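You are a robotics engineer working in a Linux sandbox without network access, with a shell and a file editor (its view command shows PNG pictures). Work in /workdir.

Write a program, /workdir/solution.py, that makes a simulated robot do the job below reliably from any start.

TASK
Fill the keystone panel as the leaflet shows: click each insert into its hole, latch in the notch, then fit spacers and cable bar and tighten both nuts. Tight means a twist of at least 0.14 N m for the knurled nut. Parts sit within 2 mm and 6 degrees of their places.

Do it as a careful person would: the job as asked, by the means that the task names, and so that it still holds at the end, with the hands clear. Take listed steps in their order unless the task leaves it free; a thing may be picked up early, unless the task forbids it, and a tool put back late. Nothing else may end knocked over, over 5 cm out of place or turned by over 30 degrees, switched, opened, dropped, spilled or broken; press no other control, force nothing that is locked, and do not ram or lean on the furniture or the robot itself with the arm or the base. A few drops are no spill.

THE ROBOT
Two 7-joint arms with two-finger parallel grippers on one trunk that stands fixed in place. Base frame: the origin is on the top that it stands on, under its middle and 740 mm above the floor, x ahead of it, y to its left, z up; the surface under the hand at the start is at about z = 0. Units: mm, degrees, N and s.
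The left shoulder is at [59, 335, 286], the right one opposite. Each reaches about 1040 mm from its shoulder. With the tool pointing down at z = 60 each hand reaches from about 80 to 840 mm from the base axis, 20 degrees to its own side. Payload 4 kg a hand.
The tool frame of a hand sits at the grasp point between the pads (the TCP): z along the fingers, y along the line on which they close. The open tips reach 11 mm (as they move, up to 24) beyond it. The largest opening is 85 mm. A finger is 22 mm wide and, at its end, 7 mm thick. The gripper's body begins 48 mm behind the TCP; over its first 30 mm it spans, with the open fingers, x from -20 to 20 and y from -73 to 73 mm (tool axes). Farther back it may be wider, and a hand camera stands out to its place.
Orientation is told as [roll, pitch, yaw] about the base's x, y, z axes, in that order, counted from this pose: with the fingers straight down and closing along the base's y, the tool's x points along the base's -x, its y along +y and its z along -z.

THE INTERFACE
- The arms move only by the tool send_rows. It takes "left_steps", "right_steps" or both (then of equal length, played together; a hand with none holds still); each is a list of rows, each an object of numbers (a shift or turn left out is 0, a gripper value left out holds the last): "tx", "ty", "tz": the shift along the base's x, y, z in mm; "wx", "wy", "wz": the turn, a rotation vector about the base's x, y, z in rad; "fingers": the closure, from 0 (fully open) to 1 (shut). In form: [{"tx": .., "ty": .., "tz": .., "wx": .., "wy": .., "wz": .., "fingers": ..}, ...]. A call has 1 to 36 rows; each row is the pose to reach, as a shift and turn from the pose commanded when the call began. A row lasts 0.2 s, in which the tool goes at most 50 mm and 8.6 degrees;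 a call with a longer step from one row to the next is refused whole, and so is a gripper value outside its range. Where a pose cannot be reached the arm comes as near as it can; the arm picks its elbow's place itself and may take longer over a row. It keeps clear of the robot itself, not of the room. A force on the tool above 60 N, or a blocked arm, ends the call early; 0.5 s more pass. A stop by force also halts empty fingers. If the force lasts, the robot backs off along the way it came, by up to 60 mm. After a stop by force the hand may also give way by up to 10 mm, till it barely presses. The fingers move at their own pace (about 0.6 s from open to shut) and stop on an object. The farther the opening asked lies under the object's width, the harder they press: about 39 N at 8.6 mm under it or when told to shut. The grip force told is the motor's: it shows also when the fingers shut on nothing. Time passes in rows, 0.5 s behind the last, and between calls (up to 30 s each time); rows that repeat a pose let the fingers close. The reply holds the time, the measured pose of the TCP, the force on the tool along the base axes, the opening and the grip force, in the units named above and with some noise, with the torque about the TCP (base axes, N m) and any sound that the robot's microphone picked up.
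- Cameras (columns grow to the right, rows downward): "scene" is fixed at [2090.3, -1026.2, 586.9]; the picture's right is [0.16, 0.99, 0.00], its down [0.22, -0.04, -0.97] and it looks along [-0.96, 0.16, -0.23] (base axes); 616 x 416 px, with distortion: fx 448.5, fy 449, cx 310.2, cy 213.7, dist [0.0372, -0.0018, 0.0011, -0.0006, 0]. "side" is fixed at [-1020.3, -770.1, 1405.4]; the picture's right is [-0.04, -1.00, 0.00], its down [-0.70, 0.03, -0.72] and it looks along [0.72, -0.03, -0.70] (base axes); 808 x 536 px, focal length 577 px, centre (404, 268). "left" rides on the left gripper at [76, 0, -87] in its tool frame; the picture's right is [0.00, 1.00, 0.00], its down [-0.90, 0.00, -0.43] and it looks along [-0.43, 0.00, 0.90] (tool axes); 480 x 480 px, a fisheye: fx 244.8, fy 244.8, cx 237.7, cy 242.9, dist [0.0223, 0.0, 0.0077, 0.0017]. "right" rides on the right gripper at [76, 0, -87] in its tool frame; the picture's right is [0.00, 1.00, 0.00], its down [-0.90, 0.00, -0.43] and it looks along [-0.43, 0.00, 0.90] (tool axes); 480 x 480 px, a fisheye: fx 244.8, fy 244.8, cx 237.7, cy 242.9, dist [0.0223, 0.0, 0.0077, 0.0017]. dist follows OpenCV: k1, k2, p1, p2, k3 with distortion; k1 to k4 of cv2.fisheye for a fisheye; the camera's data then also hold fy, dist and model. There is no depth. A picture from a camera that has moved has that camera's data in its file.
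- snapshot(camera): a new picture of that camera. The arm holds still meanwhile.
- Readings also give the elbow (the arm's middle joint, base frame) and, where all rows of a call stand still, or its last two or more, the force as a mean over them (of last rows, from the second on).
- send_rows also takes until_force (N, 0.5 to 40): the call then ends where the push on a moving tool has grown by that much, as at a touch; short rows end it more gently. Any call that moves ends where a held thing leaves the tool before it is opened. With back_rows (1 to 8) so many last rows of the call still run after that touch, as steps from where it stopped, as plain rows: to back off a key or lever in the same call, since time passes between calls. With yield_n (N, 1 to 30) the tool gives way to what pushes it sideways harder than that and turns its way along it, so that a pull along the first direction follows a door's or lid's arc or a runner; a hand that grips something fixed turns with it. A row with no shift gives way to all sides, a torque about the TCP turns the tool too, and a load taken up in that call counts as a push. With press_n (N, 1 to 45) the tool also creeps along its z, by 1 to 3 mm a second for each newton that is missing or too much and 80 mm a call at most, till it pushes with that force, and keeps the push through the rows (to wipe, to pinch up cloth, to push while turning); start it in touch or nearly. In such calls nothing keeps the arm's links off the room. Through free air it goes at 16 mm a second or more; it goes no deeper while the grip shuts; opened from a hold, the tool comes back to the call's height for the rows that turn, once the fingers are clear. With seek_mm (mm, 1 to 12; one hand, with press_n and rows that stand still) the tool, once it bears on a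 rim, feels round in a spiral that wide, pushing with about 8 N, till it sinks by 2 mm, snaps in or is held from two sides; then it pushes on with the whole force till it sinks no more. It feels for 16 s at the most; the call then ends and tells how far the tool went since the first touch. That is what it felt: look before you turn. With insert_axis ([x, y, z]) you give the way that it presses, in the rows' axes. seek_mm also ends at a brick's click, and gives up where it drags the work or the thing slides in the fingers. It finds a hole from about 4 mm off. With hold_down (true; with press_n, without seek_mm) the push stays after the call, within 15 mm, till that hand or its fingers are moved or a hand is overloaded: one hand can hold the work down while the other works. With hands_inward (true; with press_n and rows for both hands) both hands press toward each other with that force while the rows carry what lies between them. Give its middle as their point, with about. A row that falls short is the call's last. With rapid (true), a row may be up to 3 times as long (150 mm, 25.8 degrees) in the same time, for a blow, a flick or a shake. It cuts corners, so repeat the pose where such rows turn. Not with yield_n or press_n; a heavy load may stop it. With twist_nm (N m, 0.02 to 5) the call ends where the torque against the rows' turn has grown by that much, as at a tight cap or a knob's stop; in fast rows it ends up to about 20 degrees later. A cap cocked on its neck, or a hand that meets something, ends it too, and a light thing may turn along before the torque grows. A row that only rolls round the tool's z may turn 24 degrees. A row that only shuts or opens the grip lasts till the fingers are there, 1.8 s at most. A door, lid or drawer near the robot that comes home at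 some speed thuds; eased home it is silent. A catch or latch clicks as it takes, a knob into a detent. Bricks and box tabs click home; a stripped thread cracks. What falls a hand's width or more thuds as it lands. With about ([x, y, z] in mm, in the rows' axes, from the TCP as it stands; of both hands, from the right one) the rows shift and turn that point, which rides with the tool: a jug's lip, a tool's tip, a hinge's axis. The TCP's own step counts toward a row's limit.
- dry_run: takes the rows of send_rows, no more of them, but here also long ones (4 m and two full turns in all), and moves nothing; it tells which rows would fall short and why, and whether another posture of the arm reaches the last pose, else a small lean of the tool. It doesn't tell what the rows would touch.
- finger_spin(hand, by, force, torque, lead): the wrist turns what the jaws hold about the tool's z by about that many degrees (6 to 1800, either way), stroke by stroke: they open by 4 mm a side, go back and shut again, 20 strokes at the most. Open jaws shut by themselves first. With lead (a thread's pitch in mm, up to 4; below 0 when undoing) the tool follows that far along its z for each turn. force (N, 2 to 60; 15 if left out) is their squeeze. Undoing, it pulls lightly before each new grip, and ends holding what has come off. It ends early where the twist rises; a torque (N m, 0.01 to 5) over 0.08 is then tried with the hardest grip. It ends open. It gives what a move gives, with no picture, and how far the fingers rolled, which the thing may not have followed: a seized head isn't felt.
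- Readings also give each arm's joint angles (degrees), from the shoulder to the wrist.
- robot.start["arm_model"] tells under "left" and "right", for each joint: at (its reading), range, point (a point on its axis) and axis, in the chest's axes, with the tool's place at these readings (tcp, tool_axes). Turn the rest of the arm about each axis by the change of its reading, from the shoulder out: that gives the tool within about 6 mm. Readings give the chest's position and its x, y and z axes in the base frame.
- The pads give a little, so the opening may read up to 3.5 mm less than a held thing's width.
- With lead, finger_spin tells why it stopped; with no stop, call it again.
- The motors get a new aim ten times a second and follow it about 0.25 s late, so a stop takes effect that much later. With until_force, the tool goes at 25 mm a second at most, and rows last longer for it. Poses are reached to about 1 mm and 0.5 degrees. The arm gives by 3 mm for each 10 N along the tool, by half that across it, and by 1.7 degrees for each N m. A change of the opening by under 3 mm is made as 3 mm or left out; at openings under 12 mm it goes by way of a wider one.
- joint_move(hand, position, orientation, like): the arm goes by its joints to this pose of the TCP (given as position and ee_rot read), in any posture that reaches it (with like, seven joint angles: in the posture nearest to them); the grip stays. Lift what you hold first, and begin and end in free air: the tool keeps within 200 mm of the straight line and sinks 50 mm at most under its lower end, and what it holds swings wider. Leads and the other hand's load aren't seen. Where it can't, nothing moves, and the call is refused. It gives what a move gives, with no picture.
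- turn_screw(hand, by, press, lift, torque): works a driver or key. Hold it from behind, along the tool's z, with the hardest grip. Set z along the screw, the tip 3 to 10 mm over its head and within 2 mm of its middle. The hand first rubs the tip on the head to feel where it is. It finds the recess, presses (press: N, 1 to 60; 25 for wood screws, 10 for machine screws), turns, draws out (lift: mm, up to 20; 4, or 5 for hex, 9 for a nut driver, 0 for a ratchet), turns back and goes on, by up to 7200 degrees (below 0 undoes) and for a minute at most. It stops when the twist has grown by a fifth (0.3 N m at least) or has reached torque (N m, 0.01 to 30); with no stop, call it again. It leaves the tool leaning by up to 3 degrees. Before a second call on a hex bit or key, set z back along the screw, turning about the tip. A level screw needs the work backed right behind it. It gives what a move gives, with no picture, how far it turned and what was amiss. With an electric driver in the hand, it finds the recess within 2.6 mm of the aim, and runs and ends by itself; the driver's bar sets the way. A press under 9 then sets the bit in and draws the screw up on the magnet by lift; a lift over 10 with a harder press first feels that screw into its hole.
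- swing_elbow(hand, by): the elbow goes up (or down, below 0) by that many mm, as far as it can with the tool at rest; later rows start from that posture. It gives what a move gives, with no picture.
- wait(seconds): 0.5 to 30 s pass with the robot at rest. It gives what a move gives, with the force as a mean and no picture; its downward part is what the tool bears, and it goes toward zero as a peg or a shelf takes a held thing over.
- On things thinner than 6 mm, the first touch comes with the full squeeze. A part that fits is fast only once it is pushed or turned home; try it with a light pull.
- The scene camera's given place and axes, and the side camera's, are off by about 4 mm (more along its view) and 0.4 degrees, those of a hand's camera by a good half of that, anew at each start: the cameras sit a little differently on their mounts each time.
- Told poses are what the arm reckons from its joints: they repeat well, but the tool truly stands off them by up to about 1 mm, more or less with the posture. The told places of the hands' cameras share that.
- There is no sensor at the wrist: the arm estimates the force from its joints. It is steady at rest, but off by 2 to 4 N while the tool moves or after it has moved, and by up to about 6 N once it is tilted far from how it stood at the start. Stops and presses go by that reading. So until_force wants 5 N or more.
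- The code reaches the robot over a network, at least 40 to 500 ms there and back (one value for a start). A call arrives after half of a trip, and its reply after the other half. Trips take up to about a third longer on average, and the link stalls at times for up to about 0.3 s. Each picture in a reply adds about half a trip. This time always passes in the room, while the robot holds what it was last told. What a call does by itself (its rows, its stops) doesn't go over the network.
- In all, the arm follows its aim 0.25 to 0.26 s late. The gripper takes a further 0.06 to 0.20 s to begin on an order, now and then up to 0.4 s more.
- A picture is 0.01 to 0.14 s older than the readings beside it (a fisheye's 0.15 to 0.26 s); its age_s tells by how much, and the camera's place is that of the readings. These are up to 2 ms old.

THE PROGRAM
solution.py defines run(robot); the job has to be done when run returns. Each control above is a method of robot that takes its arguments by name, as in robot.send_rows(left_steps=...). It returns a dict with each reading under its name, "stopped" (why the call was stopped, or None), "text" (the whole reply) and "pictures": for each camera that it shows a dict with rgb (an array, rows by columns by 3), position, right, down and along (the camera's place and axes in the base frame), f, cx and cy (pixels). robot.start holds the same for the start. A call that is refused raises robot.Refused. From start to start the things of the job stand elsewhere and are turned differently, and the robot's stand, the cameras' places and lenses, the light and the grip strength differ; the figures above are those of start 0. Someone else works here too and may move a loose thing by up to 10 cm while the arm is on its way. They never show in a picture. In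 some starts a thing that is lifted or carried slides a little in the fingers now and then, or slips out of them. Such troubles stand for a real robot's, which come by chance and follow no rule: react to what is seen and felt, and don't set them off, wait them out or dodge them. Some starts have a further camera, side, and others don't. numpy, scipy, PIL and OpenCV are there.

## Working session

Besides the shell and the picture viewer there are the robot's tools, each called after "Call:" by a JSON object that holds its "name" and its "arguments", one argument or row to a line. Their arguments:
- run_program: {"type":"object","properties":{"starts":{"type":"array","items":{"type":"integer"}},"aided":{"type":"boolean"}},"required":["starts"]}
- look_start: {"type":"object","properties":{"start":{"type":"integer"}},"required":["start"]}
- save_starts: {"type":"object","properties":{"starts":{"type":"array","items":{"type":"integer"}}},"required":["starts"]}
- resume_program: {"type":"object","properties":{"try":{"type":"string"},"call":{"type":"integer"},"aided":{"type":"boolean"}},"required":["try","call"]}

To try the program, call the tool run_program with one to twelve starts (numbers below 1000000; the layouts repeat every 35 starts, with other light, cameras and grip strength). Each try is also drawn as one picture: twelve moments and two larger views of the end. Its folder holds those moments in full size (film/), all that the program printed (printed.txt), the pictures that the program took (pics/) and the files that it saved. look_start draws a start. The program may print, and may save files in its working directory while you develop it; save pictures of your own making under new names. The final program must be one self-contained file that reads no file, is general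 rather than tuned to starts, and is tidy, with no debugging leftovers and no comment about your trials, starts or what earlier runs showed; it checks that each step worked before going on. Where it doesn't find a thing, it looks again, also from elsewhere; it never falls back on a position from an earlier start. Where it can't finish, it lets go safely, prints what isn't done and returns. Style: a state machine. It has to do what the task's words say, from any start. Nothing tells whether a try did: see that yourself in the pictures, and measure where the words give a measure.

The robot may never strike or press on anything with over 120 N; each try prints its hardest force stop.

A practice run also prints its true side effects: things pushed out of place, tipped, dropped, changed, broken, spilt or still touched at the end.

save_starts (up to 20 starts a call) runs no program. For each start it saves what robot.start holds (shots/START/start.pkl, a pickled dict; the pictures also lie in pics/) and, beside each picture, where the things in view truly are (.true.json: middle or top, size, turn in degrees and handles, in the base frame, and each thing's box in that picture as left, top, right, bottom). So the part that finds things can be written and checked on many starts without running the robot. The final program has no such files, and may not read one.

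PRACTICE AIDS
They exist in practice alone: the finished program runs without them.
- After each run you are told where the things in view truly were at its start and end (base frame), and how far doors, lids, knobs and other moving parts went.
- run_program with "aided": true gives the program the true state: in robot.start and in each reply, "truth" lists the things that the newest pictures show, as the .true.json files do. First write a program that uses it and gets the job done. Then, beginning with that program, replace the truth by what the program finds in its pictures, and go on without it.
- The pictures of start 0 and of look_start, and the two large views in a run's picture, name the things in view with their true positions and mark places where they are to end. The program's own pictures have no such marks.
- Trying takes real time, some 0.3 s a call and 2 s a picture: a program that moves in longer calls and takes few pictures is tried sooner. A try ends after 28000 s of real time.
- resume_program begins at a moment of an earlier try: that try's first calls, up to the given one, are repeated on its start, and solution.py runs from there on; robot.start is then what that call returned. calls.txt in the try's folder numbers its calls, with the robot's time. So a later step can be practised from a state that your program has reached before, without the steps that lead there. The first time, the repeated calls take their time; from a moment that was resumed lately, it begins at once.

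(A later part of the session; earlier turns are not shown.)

View /workdir/pics/m.png

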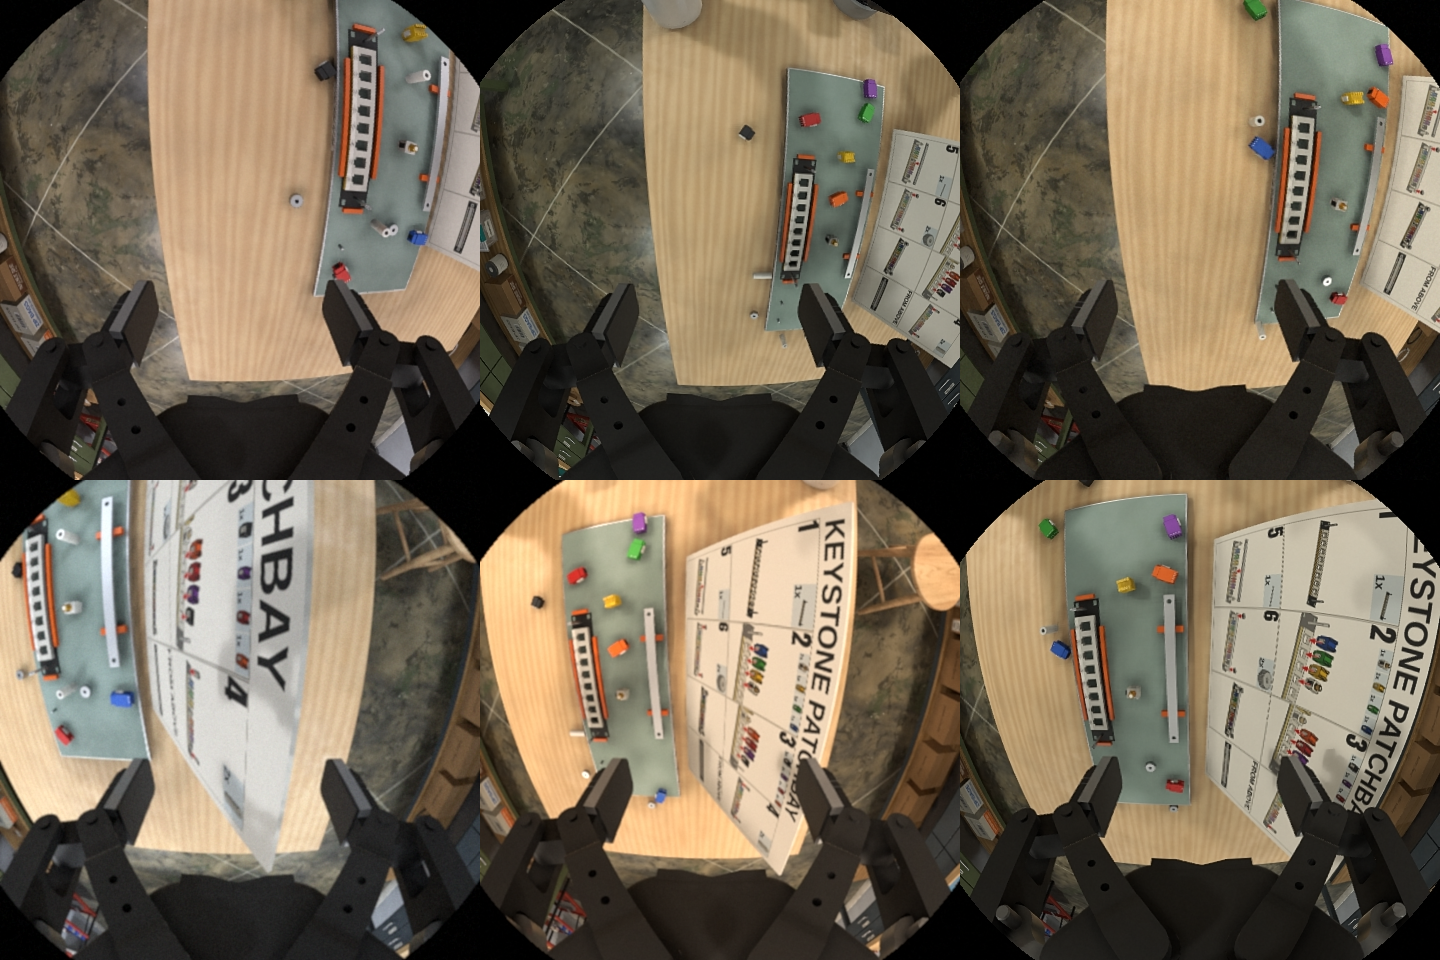

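View /workdir/pics/m2.png

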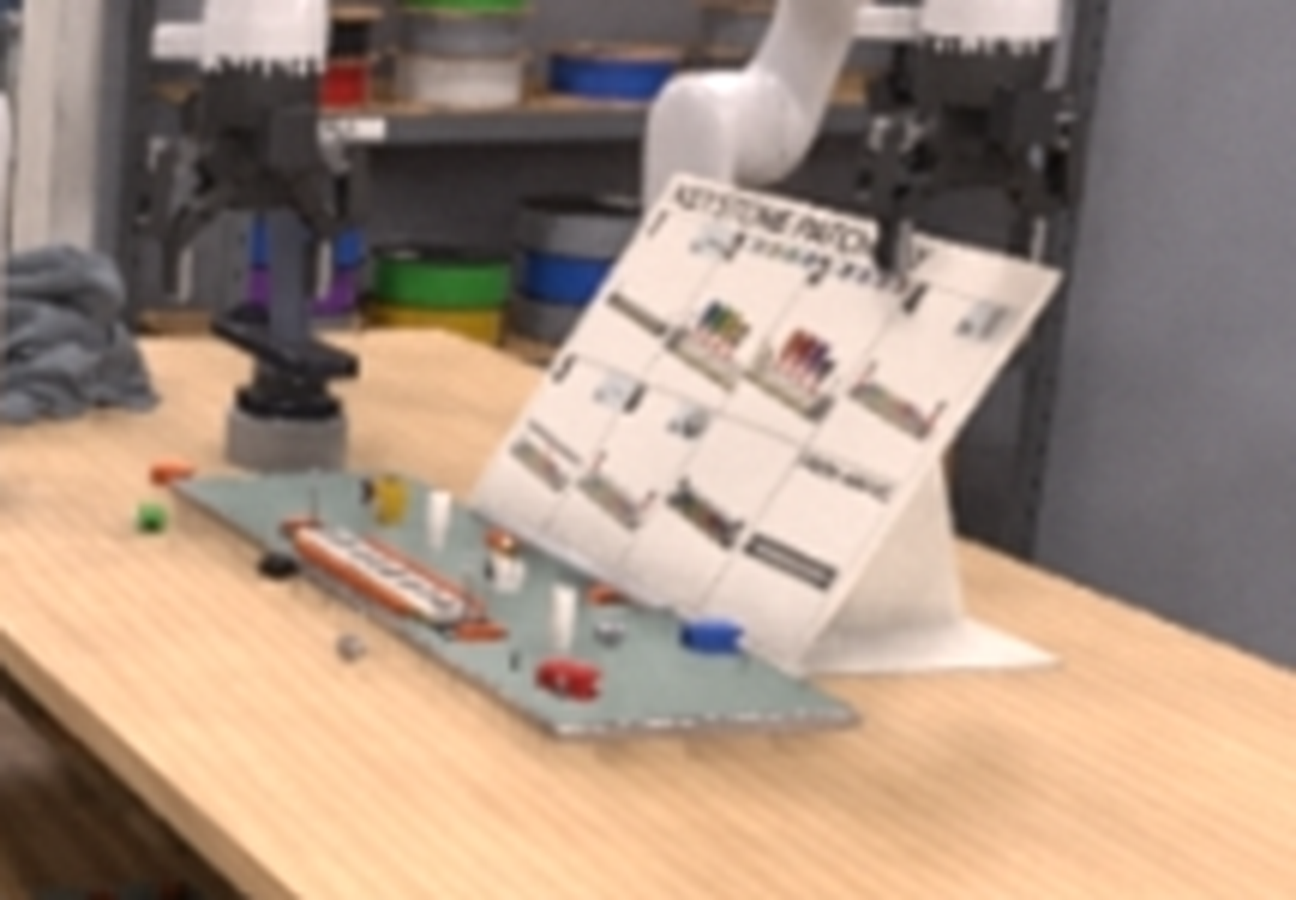

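```bash
cd /workdir; python3 - <<'E'
import re
L=open('summ.txt').read().split('\n')
out=[]
cur=None
for l in L:
    if l.startswith('=='):
        if cur: out.append(cur)
        cur=l.split(']')[0].replace("'scene', 'right', 'left'",'')+']'
    elif l.strip():
        if 'work board' in l or 'cable bar' in l or 'coax' in l: continue
        m=re.match(r'\s*([a-z ]+) \[(.*?)\] \[(.*?)\] (\S+) (\S+)',l)
        n={'bar spacer':'S','blanking insert':'B','keystone panel':'P','keystone panel leaflet':'L','knurled nut':'N','panel jack':'J'}.get(m.group(1),m.group(1)+'['+m.group(3)+']')
        cur+=f" {n}({m.group(2).replace(' ','')};{m.group(4)},{m.group(5)})"
out.append(cur)
print('\n'.join(out[11:]))
E
grep == summ.txt | cut -d']' -f2-3
```

```text
== 11 [, 'side'] S(586,-11,34;100,0) S(781,-27,6;96,90) B(220,-96,23;-22,90) P(470,-100,41;0,0) L(463,184,133;-1,0) N(633,-151,8;-81,0) N(647,-3,22;28,0) J(172,-100,18;-178,118) J(211,-54,23;-16,90) J(323,-170,9;11,90) J(330,-26,31;12,0) J(517,-202,9;-64,90) J(717,43,23;49,90)
== 12 [, 'side'] S(574,-151,20;127,0) S(779,-63,20;-127,0) B(375,-164,9;86,90) P(470,-100,41;0,0) L(469,197,133;-2,0) N(571,-210,8;-51,0) N(685,24,22;143,0) J(146,-129,9;-28,90) J(269,-165,10;26,92) J(330,-26,31;12,0) J(429,-156,14;-77,74) J(688,-166,9;-85,90) J(725,-151,17;-102,125)
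== 13 [, 'side'] S(548,-9,34;67,0) S(796,-88,20;126,0) B(397,-52,23;145,90) P(470,-100,41;0,0) L(463,191,133;-5,0) N(552,-174,8;131,0) N(633,10,22;14,0) J(198,-158,10;-67,90) J(253,-79,23;-10,90) J(289,33,23;42,90) J(330,-26,31;12,0) J(418,-198,9;-149,90) J(745,21,23;-6,90)
== 14 [, 'side'] S(261,-466,20;107,0) S(395,-517,34;134,0) B(216,-89,23;-142,90) L(412,-79,133;-44,0) N(333,-299,22;160,0) N(495,-457,8;-52,0) J(-16,-145,9;65,90) J(124,-279,9;120,90) J(179,-146,31;-33,0) J(179,-45,23;-104,90) J(348,-510,9;165,90) J(375,-550,9;-25,90)
== 15 [, 'side'] S(650,-120,34;-43,0) S(745,-195,20;143,0) B(259,-165,9;-133,90) P(470,-100,41;0,0) L(478,180,133;-1,0) N(671,38,22;-15,0) N(732,43,22;-72,0) J(285,15,23;20,90) J(330,-26,31;12,0) J(381,-34,23;-60,90) J(556,-174,9;67,90) J(605,-208,9;89,90) J(674,-45,23;54,90)
== 16 [, 'side'] S(396,-6,34;-133,0) S(595,-193,20;77,0) B(423,-160,9;-5,90) P(470,-100,41;0,0) L(440,188,133;-1,0) N(652,-153,10;-20,90) N(787,-31,8;-18,0) J(170,-158,9;-149,90) J(274,42,23;-86,90) J(330,-26,31;12,0) J(414,-50,23;150,90) J(553,-165,9;-35,90) J(715,-51,23;-7,90)
== 17 [, 'side'] S(329,-152,20;15,0) S(631,-174,20;154,0) B(294,12,23;173,90) P(470,-100,41;0,0) L(462,186,133;3,0) N(669,-31,22;-115,0) N(807,-12,8;175,0) J(145,-46,9;-95,90) J(298,-190,9;135,90) J(330,-26,31;12,0) J(638,-76,23;-165,90) J(712,-203,9;-2,90) J(726,-7,23;-113,90)
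== 18 [, 'side'] S(639,-161,20;159,0) S(669,-158,6;-2,90) B(161,-102,9;0,90) P(470,-100,41;0,0) L(470,170,133;0,0) N(583,-188,8;74,0) N(645,-201,8;83,0) J(150,-64,9;-2,90) J(287,6,23;147,90) J(330,-26,31;12,0) J(410,-160,9;3,90) J(577,-45,23;11,90) J(784,-50,9;-16,90)
== 19 [, 'side'] S(462,4,34;-69,0) S(781,37,6;90,90) B(189,-67,23;-127,90) P(470,-100,41;0,0) L(441,199,133;3,0) N(739,-96,22;101,0) N(748,-197,8;-47,0) J(178,-181,9;135,90) J(273,-73,23;87,90) J(278,-27,23;-160,90) J(294,-156,17;-161,61) J(330,-26,31;12,0) J(677,8,23;-121,90)
== 20 [, 'side'] S(600,-182,20;77,0) S(757,-98,34;56,0) B(204,-62,23;40,90) P(470,-100,41;0,0) L(471,189,133;3,0) N(678,-150,8;142,0) N(815,-81,8;-108,0) J(129,-98,9;141,90) J(154,-28,9;-130,90) J(315,-92,23;-57,90) J(330,-26,31;12,0) J(426,-209,9;-144,90) J(703,36,23;-42,90)
== 21 [, 'side'] S(626,26,34;-9,0) S(733,-183,20;16,0) B(200,-3,23;-176,90) P(470,-100,41;0,0) L(474,189,133;4,0) N(690,-130,22;-126,0) N(813,-111,8;117,0) J(206,-187,9;-22,90) J(273,-192,9;-158,90) J(330,-26,31;12,0) J(519,-153,9;6,90) J(575,-11,23;-28,90) J(732,-1,23;-115,90)
== 22 [, 'side'] S(594,-41,34;-149,0) S(690,11,34;175,0) B(204,-152,9;63,90) P(470,-100,41;0,0) L(454,195,133;4,0) N(753,-81,22;64,0) N(771,24,9;93,46) J(137,-95,9;24,90) J(243,-123,23;150,90) J(330,-26,31;12,0) J(640,-18,23;117,90) J(662,-155,15;-100,115) J(716,-127,23;-47,90)
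== 23 [, 'side'] S(807,-70,20;-143,0) S(812,-17,20;-72,0) B(206,-170,9;174,90) P(470,-100,41;0,0) L(434,197,133;5,0) N(460,-157,8;154,0) N(646,-152,8;104,0) J(170,-77,16;180,48) J(238,31,23;91,90) J(258,-52,23;163,90) J(304,14,23;117,90) J(330,-26,31;12,0) J(564,-30,23;-25,90)
== 24 [, 'side'] S(376,-570,20;57,0) S(433,-399,34;-164,0) B(312,-293,23;56,90) P(297,-368,41;-45,0) L(493,-149,133;-50,0) N(554,-601,8;-103,0) N(557,-462,22;-87,0) label feeder[120, 118, 75](586,-641,-133;-45,0) J(139,-213,23;-71,90) J(213,-176,23;-176,90) J(228,-118,23;159,90) J(250,-217,31;-33,0) J(513,-559,23;-63,90)
== 25 [, 'side'] S(400,-367,34;-152,0) S(519,-523,34;133,0) B(307,-296,23;-61,90) P(297,-368,41;-45,0) L(488,-177,133;-45,0) N(293,-518,8;-66,0) N(523,-443,22;47,0) J(54,-143,9;179,90) J(150,-302,17;-131,0) J(158,-111,23;21,90) J(250,-217,31;-33,0) J(544,-576,10;-54,90) J(575,-440,23;-36,90)
== 26 [, 'side'] S(752,-199,20;75,0) S(752,22,34;-110,0) B(259,-195,9;-67,90) P(470,-100,41;0,0) L(475,177,133;2,0) N(657,-96,22;135,0) N(801,-42,8;-122,0) J(149,-161,9;115,90) J(260,-153,15;-91,117) J(330,-26,31;12,0) J(382,-2,23;61,90) J(656,0,23;66,90) J(693,-175,9;-73,90)
== 27 [, 'side'] S(624,34,34;167,0) S(695,-198,20;-76,0) B(318,-131,23;4,90) P(470,-100,41;0,0) L(467,188,133;-3,0) N(744,-23,22;-153,0) N(746,-104,22;-77,0) J(206,20,23;99,90) J(223,-65,23;-30,90) J(330,-26,31;12,0) J(463,-153,9;0,90) J(521,-159,9;109,90) J(655,-55,23;15,90)
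== 28 [, 'side'] S(666,-169,6;-60,90) S(727,-54,20;-17,0) B(330,-50,23;-15,90) P(420,-100,41;0,0) L(392,195,133;-7,0) N(620,47,22;55,0) N(666,-190,8;95,0) J(167,-49,23;102,90) J(280,-26,31;12,0) J(374,-15,23;33,90) J(436,-158,9;-96,90) J(613,-204,9;-44,90) J(639,-62,23;173,90)
== 29 [, 'side'] S(378,-175,6;159,90) S(494,-147,20;59,0) B(239,-159,9;-143,90) P(470,-100,41;0,0) L(469,187,133;-5,0) N(636,-203,8;69,0) N(673,13,22;-138,0) J(218,-206,9;16,90) J(222,-54,23;-121,90) J(272,-102,23;-146,90) J(282,47,23;-4,90) J(330,-26,31;12,0) J(685,-184,9;32,90)
== 30 [, 'side'] S(350,-486,20;-135,0) S(586,-395,34;102,0) B(154,-91,23;-85,90) P(297,-297,41;-45,0) L(501,-101,133;-43,0) N(317,-464,8;-6,0) N(418,-455,22;-141,0) J(42,-142,9;-112,90) J(78,-81,17;75,60) J(90,-186,9;-82,90) J(250,-146,31;-33,0) J(308,-381,9;-48,90) J(399,-509,9;166,90)
== 31 [, 'side'] S(610,-45,34;69,0) S(740,-145,20;121,0) B(155,-36,10;158,92) P(470,-100,41;0,0) L(459,184,133;-3,0) N(556,-45,22;-96,0) N(654,23,22;176,0) J(201,-168,9;-103,90) J(281,-54,23;11,90) J(292,-168,9;-136,90) J(330,-26,31;12,0) J(705,-119,23;-63,90) J(711,2,23;-161,90)
== 32 [, 'side'] S(644,-194,20;16,0) S(780,-23,20;-132,0) B(275,-196,9;-130,90) P(470,-100,41;0,0) L(453,187,133;-1,0) N(496,-152,8;87,0) N(679,-73,22;83,0) J(159,-22,9;32,90) J(303,-87,23;-2,90) J(330,-26,31;12,0) J(538,-167,10;-75,92) J(716,26,23;127,90) J(806,-93,9;98,90)
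== 33 [, 'side'] S(668,-145,20;104,0) S(784,-59,6;-91,90) B(161,-108,9;63,90) P(470,-100,41;0,0) L(461,193,133;5,0) N(730,-89,22;-81,0) N(787,-100,8;-131,0) J(219,-42,23;-108,90) J(282,31,23;55,90) J(330,-26,31;12,0) J(434,-151,9;-11,90) J(542,-176,9;-82,90) J(655,-40,23;-55,90)
== 34 [, 'side'] S(631,7,34;-109,0) S(718,-190,20;-83,0) B(155,-55,9;-105,90) P(470,-100,41;0,0) L(431,193,133;6,0) N(642,-147,9;149,51) N(774,-29,8;139,0) J(137,-95,9;62,90) J(197,-171,9;176,90) J(330,-26,31;12,0) J(537,-198,9;-2,90) J(616,-210,9;-23,90) J(667,-61,23;54,90)
 [500.8, 209.5, 260.7] [474.0, -266.9, 254.5
 [435.7, 146.3, 354.2] [382.1, -256.4, 359.7
 [453.3, 77.9, 306.8] [480.0, -255.2, 281.0
 [435.0, 148.0, 319.2] [468.8, -275.0, 325.5
 [451.1, 88.7, 270.5] [402.4, -223.3, 277.6
 [454.2, 68.6, 283.4] [371.6, -270.9, 349.6
 [436.1, 144.7, 269.9] [459.8, -289.3, 316.5
 [450.8, 90.8, 286.5] [477.4, -258.2, 251.7
 [439.3, 134.5, 342.9] [484.3, -246.4, 267.6
 [435.5, 149.3, 310.1] [476.1, -262.3, 267.1
 [450.0, 92.2, 297.4] [498.7, -215.8, 300.4
 [443.2, 124.7, 325.4] [486.0, -243.3, 317.6
 [454.2, 70.4, 251.8] [497.4, -445.3, 253.8
 [435.9, 147.1, 333.8] [457.9, -292.7, 327.2
 [542.8, -34.9, 284.6] [396.0, -610.2, 298.2
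 [447.4, 105.0, 276.1] [409.9, -207.9, 346.6
 [441.9, 124.7, 267.0] [462.3, -286.4, 349.7
 [368.9, 74.2, 350.9] [488.1, -239.8, 317.4
 [454.0, 71.0, 265.7] [454.7, -298.0, 288.4
 [434.4, 150.4, 260.3] [494.1, -226.5, 300.0
 [540.5, 61.9, 348.4] [433.4, -327.4, 250.5
 [360.9, 105.3, 347.8] [366.8, -277.9, 346.0
 [442.8, 122.1, 272.4] [473.8, -265.0, 296.3
 [446.7, 108.1, 253.3] [476.7, -261.1, 298.0
 [541.0, -53.0, 293.6] [481.9, -591.6, 258.1
 [459.1, -13.0, 359.9] [413.0, -602.4, 349.9
 [437.8, 140.3, 314.1] [463.3, -284.6, 267.9
 [450.0, 92.6, 304.0] [449.2, -306.7, 263.2
 [453.3, 80.0, 349.7] [499.2, -335.3, 244.4
 [444.8, 116.4, 289.7] [445.0, -312.9, 284.6
 [457.7, -44.9, 359.9] [424.4, -621.7, 261.1
 [537.4, 78.4, 335.6] [461.7, -287.8, 330.7
 [452.3, 83.3, 295.4] [434.2, -327.8, 314.5
 [447.5, 104.9, 313.7] [484.1, -248.5, 328.8
 [540.1, 56.3, 330.9] [478.1, -361.7, 256.9
```

```bash
cd /workdir; mkdir -p dev; cat > dev/base.py <<'E'
import numpy as np, cv2, pickle, time
from scipy.spatial.transform import Rotation as Rot
R0=np.diag([-1.,1,-1])
def rot_of(e): return Rot.from_euler('xyz',e,degrees=True).as_matrix()@R0
def eul(R): return Rot.from_matrix(R@R0.T).as_euler('xyz',degrees=True)
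def Rz(a): return Rot.from_euler('z',a,degrees=True).as_matrix()
def Rx(a): return Rot.from_euler('x',a,degrees=True).as_matrix()
def Ry(a): return Rot.from_euler('y',a,degrees=True).as_matrix()
class Dev:
    def __init__(s,robot):
        s.r=robot; s.last=robot.start; s.n=0
    def pose(s,h): return np.array(s.last[h+'_position'],float),rot_of(s.last[h+'_ee_rot'])
    def show(s,h,tag=''):
        l=s.last
        print(tag,'t',l['clock'],h,l[h+'_position'],l[h+'_ee_rot'],'F',l[h+'_ft_force'],'T',l[h+'_torque'],'gap',l[h+'_finger_gap'],l[h+'_grasp_force'],'q',l[h+'_joint angles'],'stop',l['stopped'])
    def go(s,h,p=None,R=None,f=None,step=45,ast=8,hold=0,**kw):
        p0,Ra=s.pose(h)
        d=np.zeros(3) if p is None else np.array(p,float)-p0
        w=np.zeros(3) if R is None else Rot.from_matrix(R@Ra.T).as_rotvec()
        n=int(max(1,np.ceil(np.linalg.norm(d)/step),np.ceil(np.degrees(np.linalg.norm(w))/ast)))
        rows=[]
        for i in list(range(1,n+1))+[n]*hold:
            a=i/n
            r=dict(tx=d[0]*a,ty=d[1]*a,tz=d[2]*a,wx=w[0]*a,wy=w[1]*a,wz=w[2]*a)
            r={k:float(v) for k,v in r.items()}
            if f is not None: r['fingers']=float(f)
            rows.append(r)
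        s.last=s.r.send_rows(**{h+'_steps':rows},**kw)
        return s.last
    def snap(s,h,name):
        r=s.r.snapshot(camera=h); s.last=r
        p=r['pictures'][h]
        pickle.dump(dict(pic=p,read={k:v for k,v in r.items() if k not in('pictures',)}),open(name+'.pkl','wb'))
        return p
CAM_T=np.array([76.,0,-87]); 
_a=np.radians(25.5)
CAM_R=np.array([[0,1,0],[-np.cos(_a),0,-np.sin(_a)],[-np.sin(_a),0,np.cos(_a)]]).T
def tool_for_cam(c,along,right):
    along=np.array(along,float);along/=np.linalg.norm(along);right=np.array(right,float);right-=along*(right@along);right/=np.linalg.norm(right)
    down=np.cross(along,right)
    Rc=np.c_[right,down,along]
    R=Rc@CAM_R.T
    return np.array(c)-R@CAM_T,R
E
cat > dev/e1.py <<'E'
def run(robot):
    d=Dev(robot)
    print([m for m in dir(robot) if not m.startswith('_')])
    h='right'
    d.go('left',[350,450,400])
    print(d.last['text']); print(d.last.keys(), d.last['pictures'].keys())
    d.go(h,[470,-200,260],Rz(90)@R0); d.show(h)
    k=0
    for c in ([470,-40,260],[330,70,240],[420,70,240],[520,70,240],[610,70,240],[610,20,170],[520,20,170],[420,20,170],[330,20,170]):
        p,R=tool_for_cam(c,[0,0.87,-0.5],[1,0,0])
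        p=p+np.array([0,-30,10])
        d.go(h,p,R); d.show(h)
        d.snap(h,f'leaf{k}'); k+=1
E
cat dev/base.py dev/e1.py > solution.py; python3 -c "
exec(open('dev/base.py').read())
print(CAM_R, np.linalg.det(CAM_R))
print(tool_for_cam([470,-40,260],[0,0.87,-0.5],[1,0,0])); print(Rz(90)@R0, Rz(-90)@R0)"
```

```text
[[ 0.         -0.90258528 -0.4305111 ]
 [ 1.          0.          0.        ]
 [ 0.         -0.4305111   0.90258528]] 1.0
(array([470.        ,  40.93232926, 177.56846428]), array([[ 0.        ,  1.        ,  0.        ],
       [ 0.07648457,  0.        ,  0.99707077],
       [ 0.99707077,  0.        , -0.07648457]]))
[[-2.22044605e-16 -1.00000000e+00  0.00000000e+00]
 [-1.00000000e+00  2.22044605e-16  0.00000000e+00]
 [ 0.00000000e+00  0.00000000e+00 -1.00000000e+00]] [[-2.22044605e-16  1.00000000e+00  0.00000000e+00]
 [ 1.00000000e+00  2.22044605e-16  0.00000000e+00]
 [ 0.00000000e+00  0.00000000e+00 -1.00000000e+00]]
```

```bash
cd /workdir; cat > dev/e1.py <<'E'
def run(robot):
    d=Dev(robot)
    print([m for m in dir(robot) if not m.startswith('_')])
    h='right'
    d.go('left',[500,210,400])
    d.go('left',[350,450,400])
    print(d.last['text']); print(d.last.keys(), d.last['pictures'].keys())
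    d.go(h,[470,-200,260],Rz(-90)@R0); d.show(h)
    k=0
    for c in ([470,-40,260],[330,70,260],[420,70,260],[520,70,260],[610,70,260],[610,20,190],[520,20,190],[420,20,190],[330,20,190]):
        p,R=tool_for_cam(c,[0,0.75,-0.66],[1,0,0])
        d.go(h,p,R); d.show(h)
        d.snap(h,f'leaf{k}'); k+=1
E
cat dev/base.py dev/e1.py > solution.py; python3 -c "
exec(open('dev/base.py').read())
print(tool_for_cam([470,70,260],[0,0.75,-0.66],[1,0,0])); print(tool_for_cam([470,20,190],[0,0.75,-0.66],[1,0,0]))"
```

```text
(array([470.        , 132.93891203, 163.13053447]), array([[ 0.        ,  1.        ,  0.        ],
       [ 0.27308252,  0.        ,  0.96199061],
       [ 0.96199061,  0.        , -0.27308252]]))
(array([470.        ,  82.93891203,  93.13053447]), array([[ 0.        ,  1.        ,  0.        ],
       [ 0.27308252,  0.        ,  0.96199061],
       [ 0.96199061,  0.        , -0.27308252]]))
```

Call:
{"name": "run_program", "arguments": {
  "starts": [2]
}}

```text
start 2: the program crashed; ended at 11 s after 5 calls; force stops 0; side effects: none; picture: runs/003_start2/film.png
truly, at the start (base frame, mm): bar spacer middle [383.0, -172.0, 20.0], turned -6.0 degrees; bar spacer middle [755.0, -130.0, 34.0], turned -53.0 degrees; cable bar middle [470.0, 36.0, 26.0], turned 0.0 degrees; panel jack middle [422.0, -160.0, 9.0], turned 46.0 degrees; panel jack middle [204.0, -171.0, 9.0], turned -152.0 degrees; panel jack middle [330.0, -26.0, 31.0], turned 12.0 degrees; coax coupler middle [498.0, -26.0, 31.0], turned -5.0 degrees; panel jack middle [316.0, 30.0, 23.0], turned -120.0 degrees; panel jack middle [694.0, 32.0, 23.0], turned -110.0 degrees; panel jack middle [241.0, 41.0, 23.0], turned -168.0 degrees; blanking insert middle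 [125.0, -103.0, 9.0], turned -129.0 degrees; knurled nut middle [647.0, -12.0, 22.0], turned -130.0 degrees; knurled nut middle [771.0, 24.0, 8.0], turned 77.0 degrees; keystone panel leaflet middle [470.0, 193.0, 133.0], turned -1.0 degrees; keystone panel middle [470.0, -100.0, 41.0], turned 0.0 degrees; panel work board middle [470.0, -38.0, 14.0], turned 0.0 degrees
truly, at the end (base frame, mm): bar spacer middle [383.0, -172.0, 20.0], turned -6.0 degrees; bar spacer middle [755.0, -130.0, 34.0], turned -53.0 degrees; cable bar middle [470.0, 36.0, 26.0], turned 0.0 degrees; panel jack middle [422.0, -160.0, 9.0], turned 46.0 degrees; panel jack middle [204.0, -171.0, 9.0], turned -152.0 degrees; panel jack middle [330.0, -26.0, 31.0], turned 12.0 degrees; coax coupler middle [498.0, -26.0, 31.0], turned -5.0 degrees; panel jack middle [316.0, 30.0, 23.0], turned -120.0 degrees; panel jack middle [694.0, 32.0, 23.0], turned -110.0 degrees; panel jack middle [241.0, 41.0, 23.0], turned -168.0 degrees; blanking insert middle [125.0, -103.0, 9.0], turned -129.0 degrees; knurled nut middle [647.0, -12.0, 22.0], turned -130.0 degrees; knurled nut middle [771.0, 24.0, 8.0], turned 77.0 degrees; panel work board middle [470.0, -38.0, 14.0], turned 0.0 degrees; keystone panel leaflet middle [470.0, 193.0, 133.0], turned -1.0 degrees; keystone panel middle [470.0, -100.0, 41.0], turned 0.0 degrees
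['Refused', 'start']
clock: 5.1
left_position: [349.7, 449.5, 400.1]
left_ee_rot: [-0.2, -0.2, 0.0]
left_ft_force: [0.9, 0.4, 1.3]
left_torque: [-0.15, 0.08, -0.07]
left_finger_gap: 85.3
left_grasp_force: 0.1
left_joint angles: [-93.8, 22.2, -99.8, 88.2, 21.8, 95.1, 175.4]
left_elbow: [37.0, 482.0, 678.1]
right_position: [480.0, -255.1, 280.8]
right_ee_rot: [0.0, 0.0, -0.1]
right_ft_force: [0.0, -0.3, -0.1]
right_torque: [0.12, -0.02, 0.01]
right_finger_gap: 85.3
right_grasp_force: 0.0
right_joint angles: [-32.3, 33.3, -69.8, 88.8, 31.5, 80.1, 140.0]
right_elbow: [246.2, -459.0, 641.0]
left joints allow a turn about the tool's z of: [30.0, -360.0]
chest position: [-0.1, 0.1, 285.9]
chest axes: [[1.0, 0.0, 0.0], [0.0, 1.0, 0.0], [0.0, 0.0, 1.0]]
dict_keys(['stopped', 'text', 'clock', 'left_position', 'left_ee_rot', 'left_ft_force', 'left_torque', 'left_finger_gap', 'left_grasp_force', 'left_joint angles', 'left_elbow', 'right_position', 'right_ee_rot', 'right_ft_force', 'right_torque', 'right_finger_gap', 'right_grasp_force', 'right_joint angles', 'right_elbow', "left joints allow a turn about the tool's z of", 'chest position', 'chest axes', 'pictures']) dict_keys([])
 t 8.2 right [470.2, -199.7, 260.2] [0.1, -0.2, -90.3] F [-0.5, -0.6, 0.9] T [0.12, 0.03, 0.06] gap 85.3 0.0 q [-12.1, 24.9, -43.5, 91.1, 18.1, 71.2, 55.0] stop None
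 t 11.0 right [470.3, 22.5, 163.0] [1.3, 74.4, -88.5] F [0.1, 0.0, -3.3] T [0.36, -0.03, 0.18] gap 85.3 0.1 q [-33.8, 85.0, -74.4, 111.3, -0.5, 12.7, 95.4] stop None
Traceback (most recent call last):
  File "solution.py", line 55, in run
    d.go(h,p,R); d.show(h)
    ~~~~^^^^^^^
  File "solution.py", line 17, in go
    p0,Ra=s.pose(h)
          ~~~~~~^^^
  File "solution.py", line 12, in pose
    def pose(s,h): return np.array(s.last[h+'_position'],float),rot_of(s.last[h+'_ee_rot'])
                                   ~~~~~~^^^^^^^^^^^^^^^
KeyError: 'right_position'
```

```bash
cd /workdir; python3 - <<'E'
s=open('dev/base.py').read()
s=s.replace("r=s.r.snapshot(camera=h); s.last=r","r=s.r.snapshot(camera=h)").replace("read={k:v for k,v in r.items() if k not in('pictures',)}","read={k:v for k,v in s.last.items() if k not in('pictures',)},snap={k:v for k,v in r.items() if k not in('pictures',)}")
open('dev/base.py','w').write(s)
E
cat dev/base.py dev/e1.py > solution.py; ls -R runs | head -40; cat runs/003_start2/calls.txt
```

```text
runs:
003_start2

runs/003_start2:
calls.txt
film
film.png
leaf0.pkl
pics
printed.txt
solution.py

runs/003_start2/film:
00_0s.png
01_0s.png
02_5s.png
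03_5s.png
04_5s.png
05_5s.png
06_11s.png
07_11s.png
08_11s.png
09_11s.png
10_11s.png
11_11s.png

runs/003_start2/pics:
000_left.json
000_left.png
000_right.json
000_right.png
000_scene.json
000_scene.png
000_side.json
000_side.png
007_right.json
007_right.png
1 2.2 s send_rows
2 5.1 s send_rows
3 8.2 s send_rows
4 11.0 s send_rows
5 11.2 s snapshot
```

Call:
{"name": "run_program", "arguments": {
  "starts": [2]
}}

```text
start 2: the program ran to its end; ended at 27 s after 21 calls; force stops 0; side effects: none; picture: runs/004_start2/film.png
truly, at the start (base frame, mm): bar spacer middle [383.0, -172.0, 20.0], turned -6.0 degrees; bar spacer middle [755.0, -130.0, 34.0], turned -53.0 degrees; cable bar middle [470.0, 36.0, 26.0], turned 0.0 degrees; panel jack middle [422.0, -160.0, 9.0], turned 46.0 degrees; panel jack middle [204.0, -171.0, 9.0], turned -152.0 degrees; panel jack middle [330.0, -26.0, 31.0], turned 12.0 degrees; coax coupler middle [498.0, -26.0, 31.0], turned -5.0 degrees; panel jack middle [316.0, 30.0, 23.0], turned -120.0 degrees; panel jack middle [694.0, 32.0, 23.0], turned -110.0 degrees; panel jack middle [241.0, 41.0, 23.0], turned -168.0 degrees; blanking insert middle [125.0, -103.0, 9.0], turned -129.0 degrees; knurled nut middle [647.0, -12.0, 22.0], turned -130.0 degrees; knurled nut middle [771.0, 24.0, 8.0], turned 77.0 degrees; keystone panel leaflet middle [470.0, 193.0, 133.0], turned -1.0 degrees; keystone panel middle [470.0, -100.0, 41.0], turned 0.0 degrees; panel work board middle [470.0, -38.0, 14.0], turned 0.0 degrees
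truly, at the end (base frame, mm): bar spacer middle [383.0, -172.0, 20.0], turned -6.0 degrees; bar spacer middle [755.0, -130.0, 34.0], turned -53.0 degrees; cable bar middle [470.0, 36.0, 26.0], turned 0.0 degrees; panel jack middle [422.0, -160.0, 9.0], turned 46.0 degrees; panel jack middle [204.0, -171.0, 9.0], turned -152.0 degrees; panel jack middle [330.0, -26.0, 31.0], turned 12.0 degrees; coax coupler middle [498.0, -26.0, 31.0], turned -5.0 degrees; panel jack middle [316.0, 30.0, 23.0], turned -120.0 degrees; panel jack middle [694.0, 32.0, 23.0], turned -110.0 degrees; panel jack middle [241.0, 41.0, 23.0], turned -168.0 degrees; blanking insert middle [125.0, -103.0, 9.0], turned -129.0 degrees; knurled nut middle [647.0, -12.0, 22.0], turned -130.0 degrees; knurled nut middle [771.0, 24.0, 8.0], turned 77.0 degrees; keystone panel leaflet middle [470.0, 193.0, 133.0], turned -1.0 degrees; panel work board middle [470.0, -38.0, 14.0], turned 0.0 degrees; keystone panel middle [470.0, -100.0, 41.0], turned 0.0 degrees
rot: [0.0, 0.0, -0.1]
right_ft_force: [0.0, -0.3, -0.1]
right_torque: [0.12, -0.02, 0.01]
right_finger_gap: 85.3
right_grasp_force: 0.0
right_joint angles: [-32.3, 33.3, -69.8, 88.8, 31.5, 80.1, 140.0]
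right_elbow: [246.2, -459.0, 641.0]
left joints allow a turn about the tool's z of: [30.0, -360.0]
chest position: [-0.1, 0.1, 285.9]
chest axes: [[1.0, 0.0, 0.0], [0.0, 1.0, 0.0], [0.0, 0.0, 1.0]]
dict_keys(['stopped', 'text', 'clock', 'left_position', 'left_ee_rot', 'left_ft_force', 'left_torque', 'left_finger_gap', 'left_grasp_force', 'left_joint angles', 'left_elbow', 'right_position', 'right_ee_rot', 'right_ft_force', 'right_torque', 'right_finger_gap', 'right_grasp_force', 'right_joint angles', 'right_elbow', "left joints allow a turn about the tool's z of", 'chest position', 'chest axes', 'pictures']) dict_keys([])
 t 8.2 right [470.2, -199.7, 260.2] [0.1, -0.2, -90.3] F [-0.5, -0.6, 0.9] T [0.12, 0.03, 0.06] gap 85.3 0.0 q [-12.1, 24.9, -43.5, 91.1, 18.1, 71.2, 55.0] stop None
 t 11.0 right [470.3, 22.5, 163.0] [1.3, 74.4, -88.5] F [0.1, 0.0, -3.3] T [0.36, -0.03, 0.18] gap 85.3 0.1 q [-33.8, 85.0, -74.4, 111.3, -0.5, 12.7, 95.4] stop None
 t 13.6 right [330.0, 133.3, 162.8] [-1.0, 74.3, -91.2] F [0.7, -0.5, -2.8] T [0.49, -0.06, 0.25] gap 85.3 0.0 q [-13.9, 87.3, -75.1, 129.8, -1.4, -25.8, 92.0] stop None
 t 16.1 right [419.6, 132.9, 163.1] [0.7, 73.8, -89.2] F [-0.4, -0.3, -3.0] T [0.44, -0.25, -0.03] gap 85.3 0.1 q [-17.6, 84.8, -74.7, 114.9, -0.4, -6.5, 90.3] stop None
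 t 17.8 right [519.9, 132.8, 163.6] [0.2, 74.3, -89.6] F [1.6, -1.0, -2.5] T [0.43, -0.06, 0.21] gap 85.3 0.0 q [-17.0, 84.9, -74.1, 96.1, -4.4, 11.9, 94.4] stop None
 t 19.3 right [609.9, 132.8, 163.0] [0.1, 74.3, -89.6] F [1.4, -0.6, -3.1] T [0.46, 0.01, 0.45] gap 85.3 0.0 q [-12.9, 85.7, -73.1, 76.2, -3.5, 27.7, 92.9] stop None
 t 20.8 right [609.7, 82.7, 92.6] [-0.8, 74.3, -91.2] F [0.5, -0.2, -2.0] T [0.28, -0.13, 0.05] gap 85.3 0.0 q [-18.8, 93.4, -72.3, 77.8, -0.5, 29.0, 98.8] stop None
 t 22.3 right [520.1, 82.8, 93.3] [1.3, 74.0, -89.1] F [0.0, 0.5, -1.7] T [0.16, -0.09, 0.17] gap 85.3 0.2 q [-23.5, 93.3, -71.7, 97.5, 1.0, 13.7, 99.4] stop None
 t 24.1 right [419.6, 82.9, 93.4] [-0.5, 73.9, -90.3] F [0.9, -1.4, -1.8] T [0.18, -0.13, 0.33] gap 85.3 0.1 q [-25.4, 94.7, -70.2, 115.7, 3.2, -2.6, 99.2] stop None
 t 26.2 right [332.0, 83.9, 93.0] [-0.8, 74.0, -90.7] F [-0.2, -0.4, -3.2] T [0.56, -0.3, 0.16] gap 85.3 0.1 q [-23.6, 98.7, -68.6, 130.3, 2.0, -20.4, 104.0] stop None
```

```bash
cd /workdir; cat > dev/geo.py <<'E'
import numpy as np, cv2
def cam_R(p):
    R=np.c_[p['right'],p['down'],p['along']].astype(float)
    u,_,v=np.linalg.svd(R); return u@v
def project(p,P):
    P=np.asarray(P,float)
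    q=(P-np.asarray(p['position'],float))@cam_R(p)
    if p.get('model')=='fisheye':
        r=np.hypot(q[...,0],q[...,1]); t=np.arctan2(r,q[...,2]); k=p['dist']; t2=t*t
        s=t*(1+t2*(k[0]+t2*(k[1]+t2*(k[2]+t2*k[3]))))/np.maximum(r,1e-9)
        return np.stack([p['cx']+p['f']*q[...,0]*s,p['cy']+p.get('fy',p['f'])*q[...,1]*s],-1)
    x=q[...,0]/q[...,2];y=q[...,1]/q[...,2]
    return np.stack([p['cx']+p['f']*x,p['cy']+p.get('fy',p['f'])*y],-1)
def rays(p,uv):
    uv=np.asarray(uv,float)
    x=(uv[...,0]-p['cx'])/p['f'];y=(uv[...,1]-p['cy'])/p.get('fy',p['f'])
    rd=np.hypot(x,y);t=rd.copy();k=p['dist']
    for _ in range(8):
        t2=t*t;t=rd/(1+t2*(k[0]+t2*(k[1]+t2*(k[2]+t2*k[3]))))
    s=np.sin(t)/np.maximum(rd,1e-9)
    return np.stack([x*s,y*s,np.cos(t)],-1)@cam_R(p).T
def on_plane(p,uv,z):
    d=rays(p,uv);c=np.asarray(p['position'],float)
    return c+d*((z-c[2])/d[...,2])[...,None]
def rectify(p,o,ex,ey,nx,ny):
    g=np.asarray(o,float)+np.arange(nx)[None,:,None]*np.asarray(ex,float)+np.arange(ny)[:,None,None]*np.asarray(ey,float)
    uv=project(p,g).astype(np.float32)
    return cv2.remap(np.ascontiguousarray(p['rgb']),uv[...,0],uv[...,1],cv2.INTER_CUBIC)
def pinhole(p,target,fov_mm,n=480,up=None):
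    c=np.asarray(p['position'],float);a=np.asarray(target,float)-c;a/=np.linalg.norm(a)
    r=np.asarray(p['right'],float);r=r-a*(r@a);r/=np.linalg.norm(r);d=np.cross(a,r)
    s=fov_mm/n
    return rectify(p,np.asarray(target,float)-r*fov_mm/2-d*fov_mm/2,r*s,d*s,n,n)
E
python3 - <<'E'
import pickle,sys
sys.path.insert(0,'dev')
from geo import *
from PIL import Image
R='runs/004_start2/'
print(pickle.load(open(R+'leaf0.pkl','rb'))['snap'])
ims=[pickle.load(open(R+f'leaf{k}.pkl','rb'))['pic']['rgb'] for k in range(9)]
W=np.vstack([np.hstack(ims[i*3:i*3+3]) for i in range(3)])
Image.fromarray(W).save('pics/m.png')
E
```

```text
{'stopped': None, 'text': 'taken', 'taken': ''}
```

View /workdir/pics/m.png

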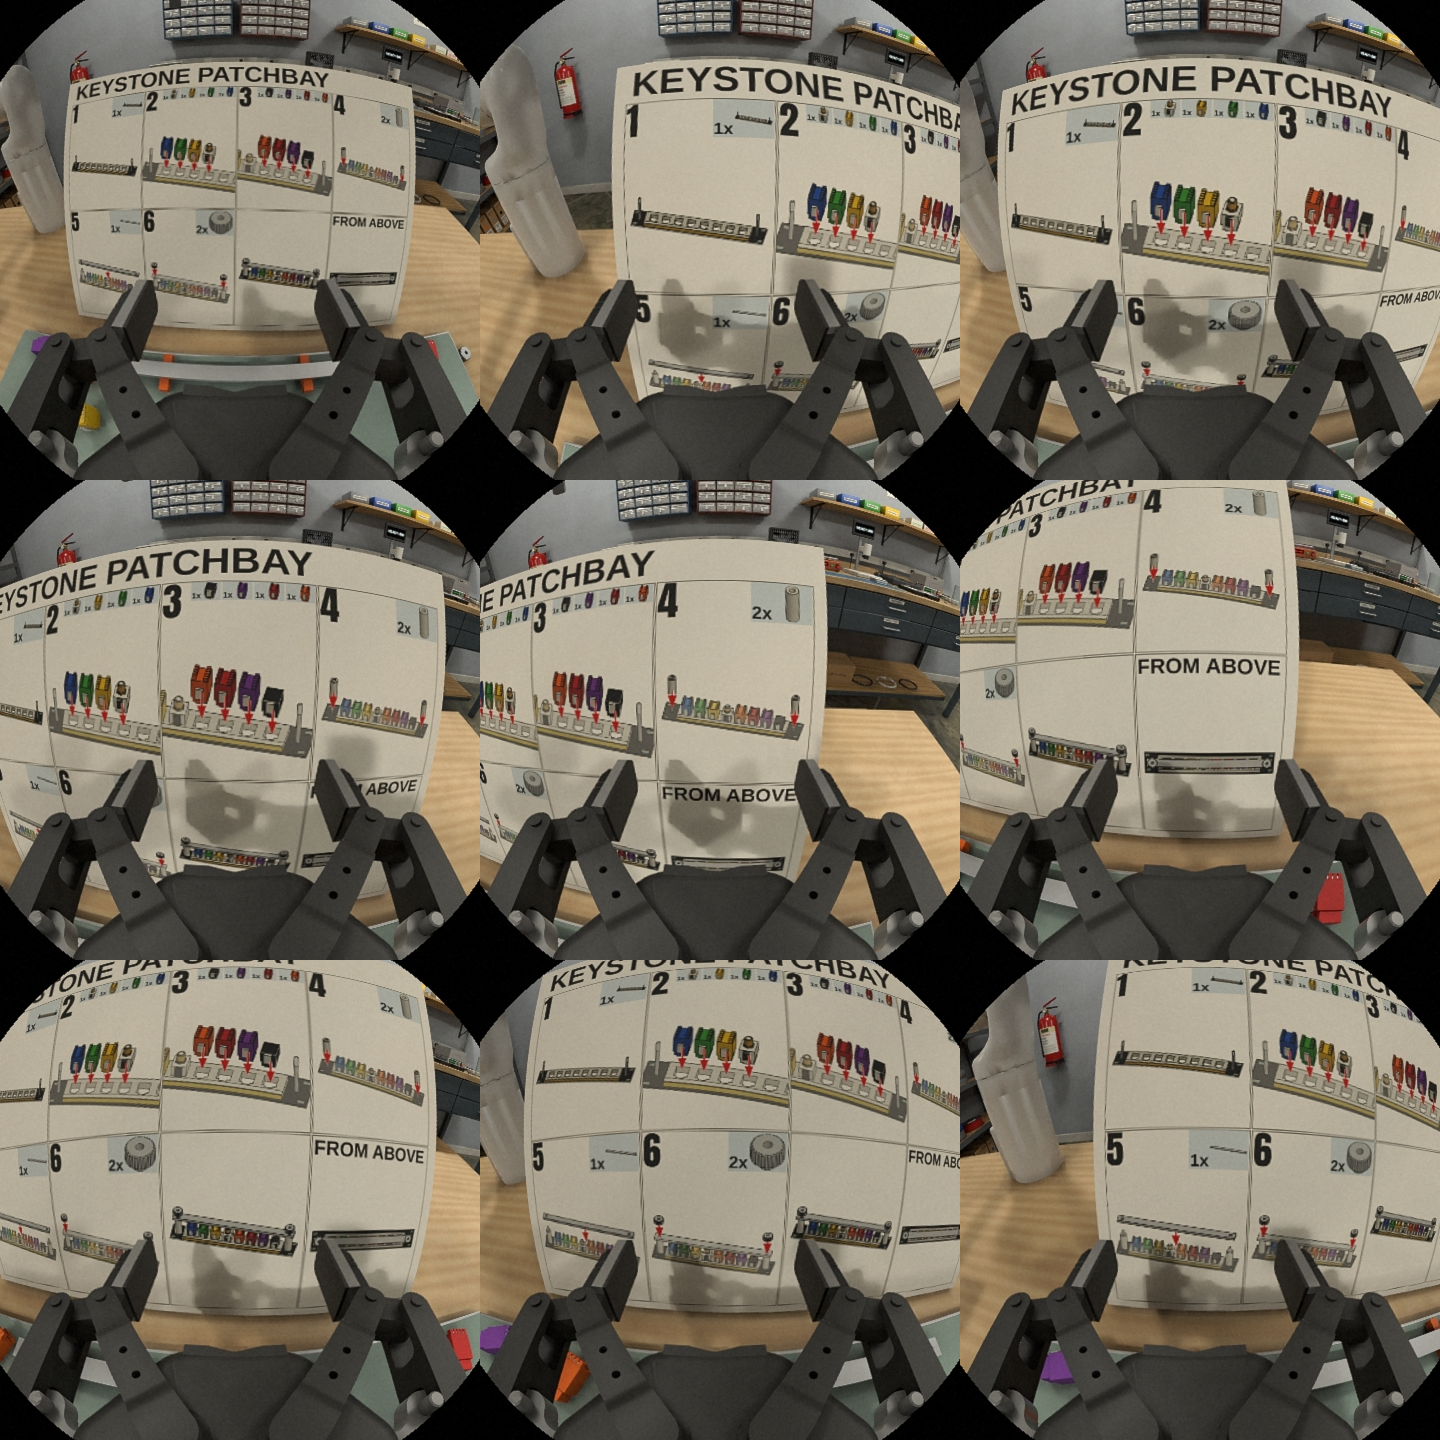

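```bash
cd /workdir; python3 - <<'E'
import pickle,sys
sys.path.insert(0,'dev')
from geo import *
from PIL import Image
R='runs/004_start2/'
a=pickle.load(open(R+'leaf2.pkl','rb'))['pic']['rgb'][165:285,160:320]
b=pickle.load(open(R+'leaf3.pkl','rb'))['pic']['rgb'][165:285,160:320]
c=pickle.load(open(R+'leaf6.pkl','rb'))['pic']['rgb'][210:330,160:320]
d=pickle.load(open(R+'leaf5.pkl','rb'))['pic']['rgb'][210:330,170:330]
W=np.vstack([np.hstack([a,b]),np.hstack([c,d])])
Image.fromarray(W).resize((1440,1080),Image.LANCZOS).save('pics/m.png')
import json,glob
tiles=[]
for s in range(35):
    st=pickle.load(open(f'shots/{s}/start.pkl','rb'))
    th=[t for f in glob.glob(f'shots/{s}/pics/*.true.json') for t in json.load(open(f))['things'] if 'leaflet' in t['name']][0]
    c=np.array(th['centre']);y=np.radians(th['yaw']);ex=np.array([np.cos(y),np.sin(y),0]);ey=np.array([-np.sin(y),np.cos(y),0])
    foot=c-ey*96.5;foot[2]=0
    up=ey*np.sin(np.radians(28))+np.array([0,0,1])*np.cos(np.radians(28))
    im=rectify(st['pictures']['left'],foot-ex*120+up*260,ex,-up,240,140)
    tiles.append(im)
W=np.vstack([np.hstack(tiles[i*5:i*5+5]) for i in range(7)])
Image.fromarray(W).save('pics/m2.png')
E
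```

```text
(no output)
```

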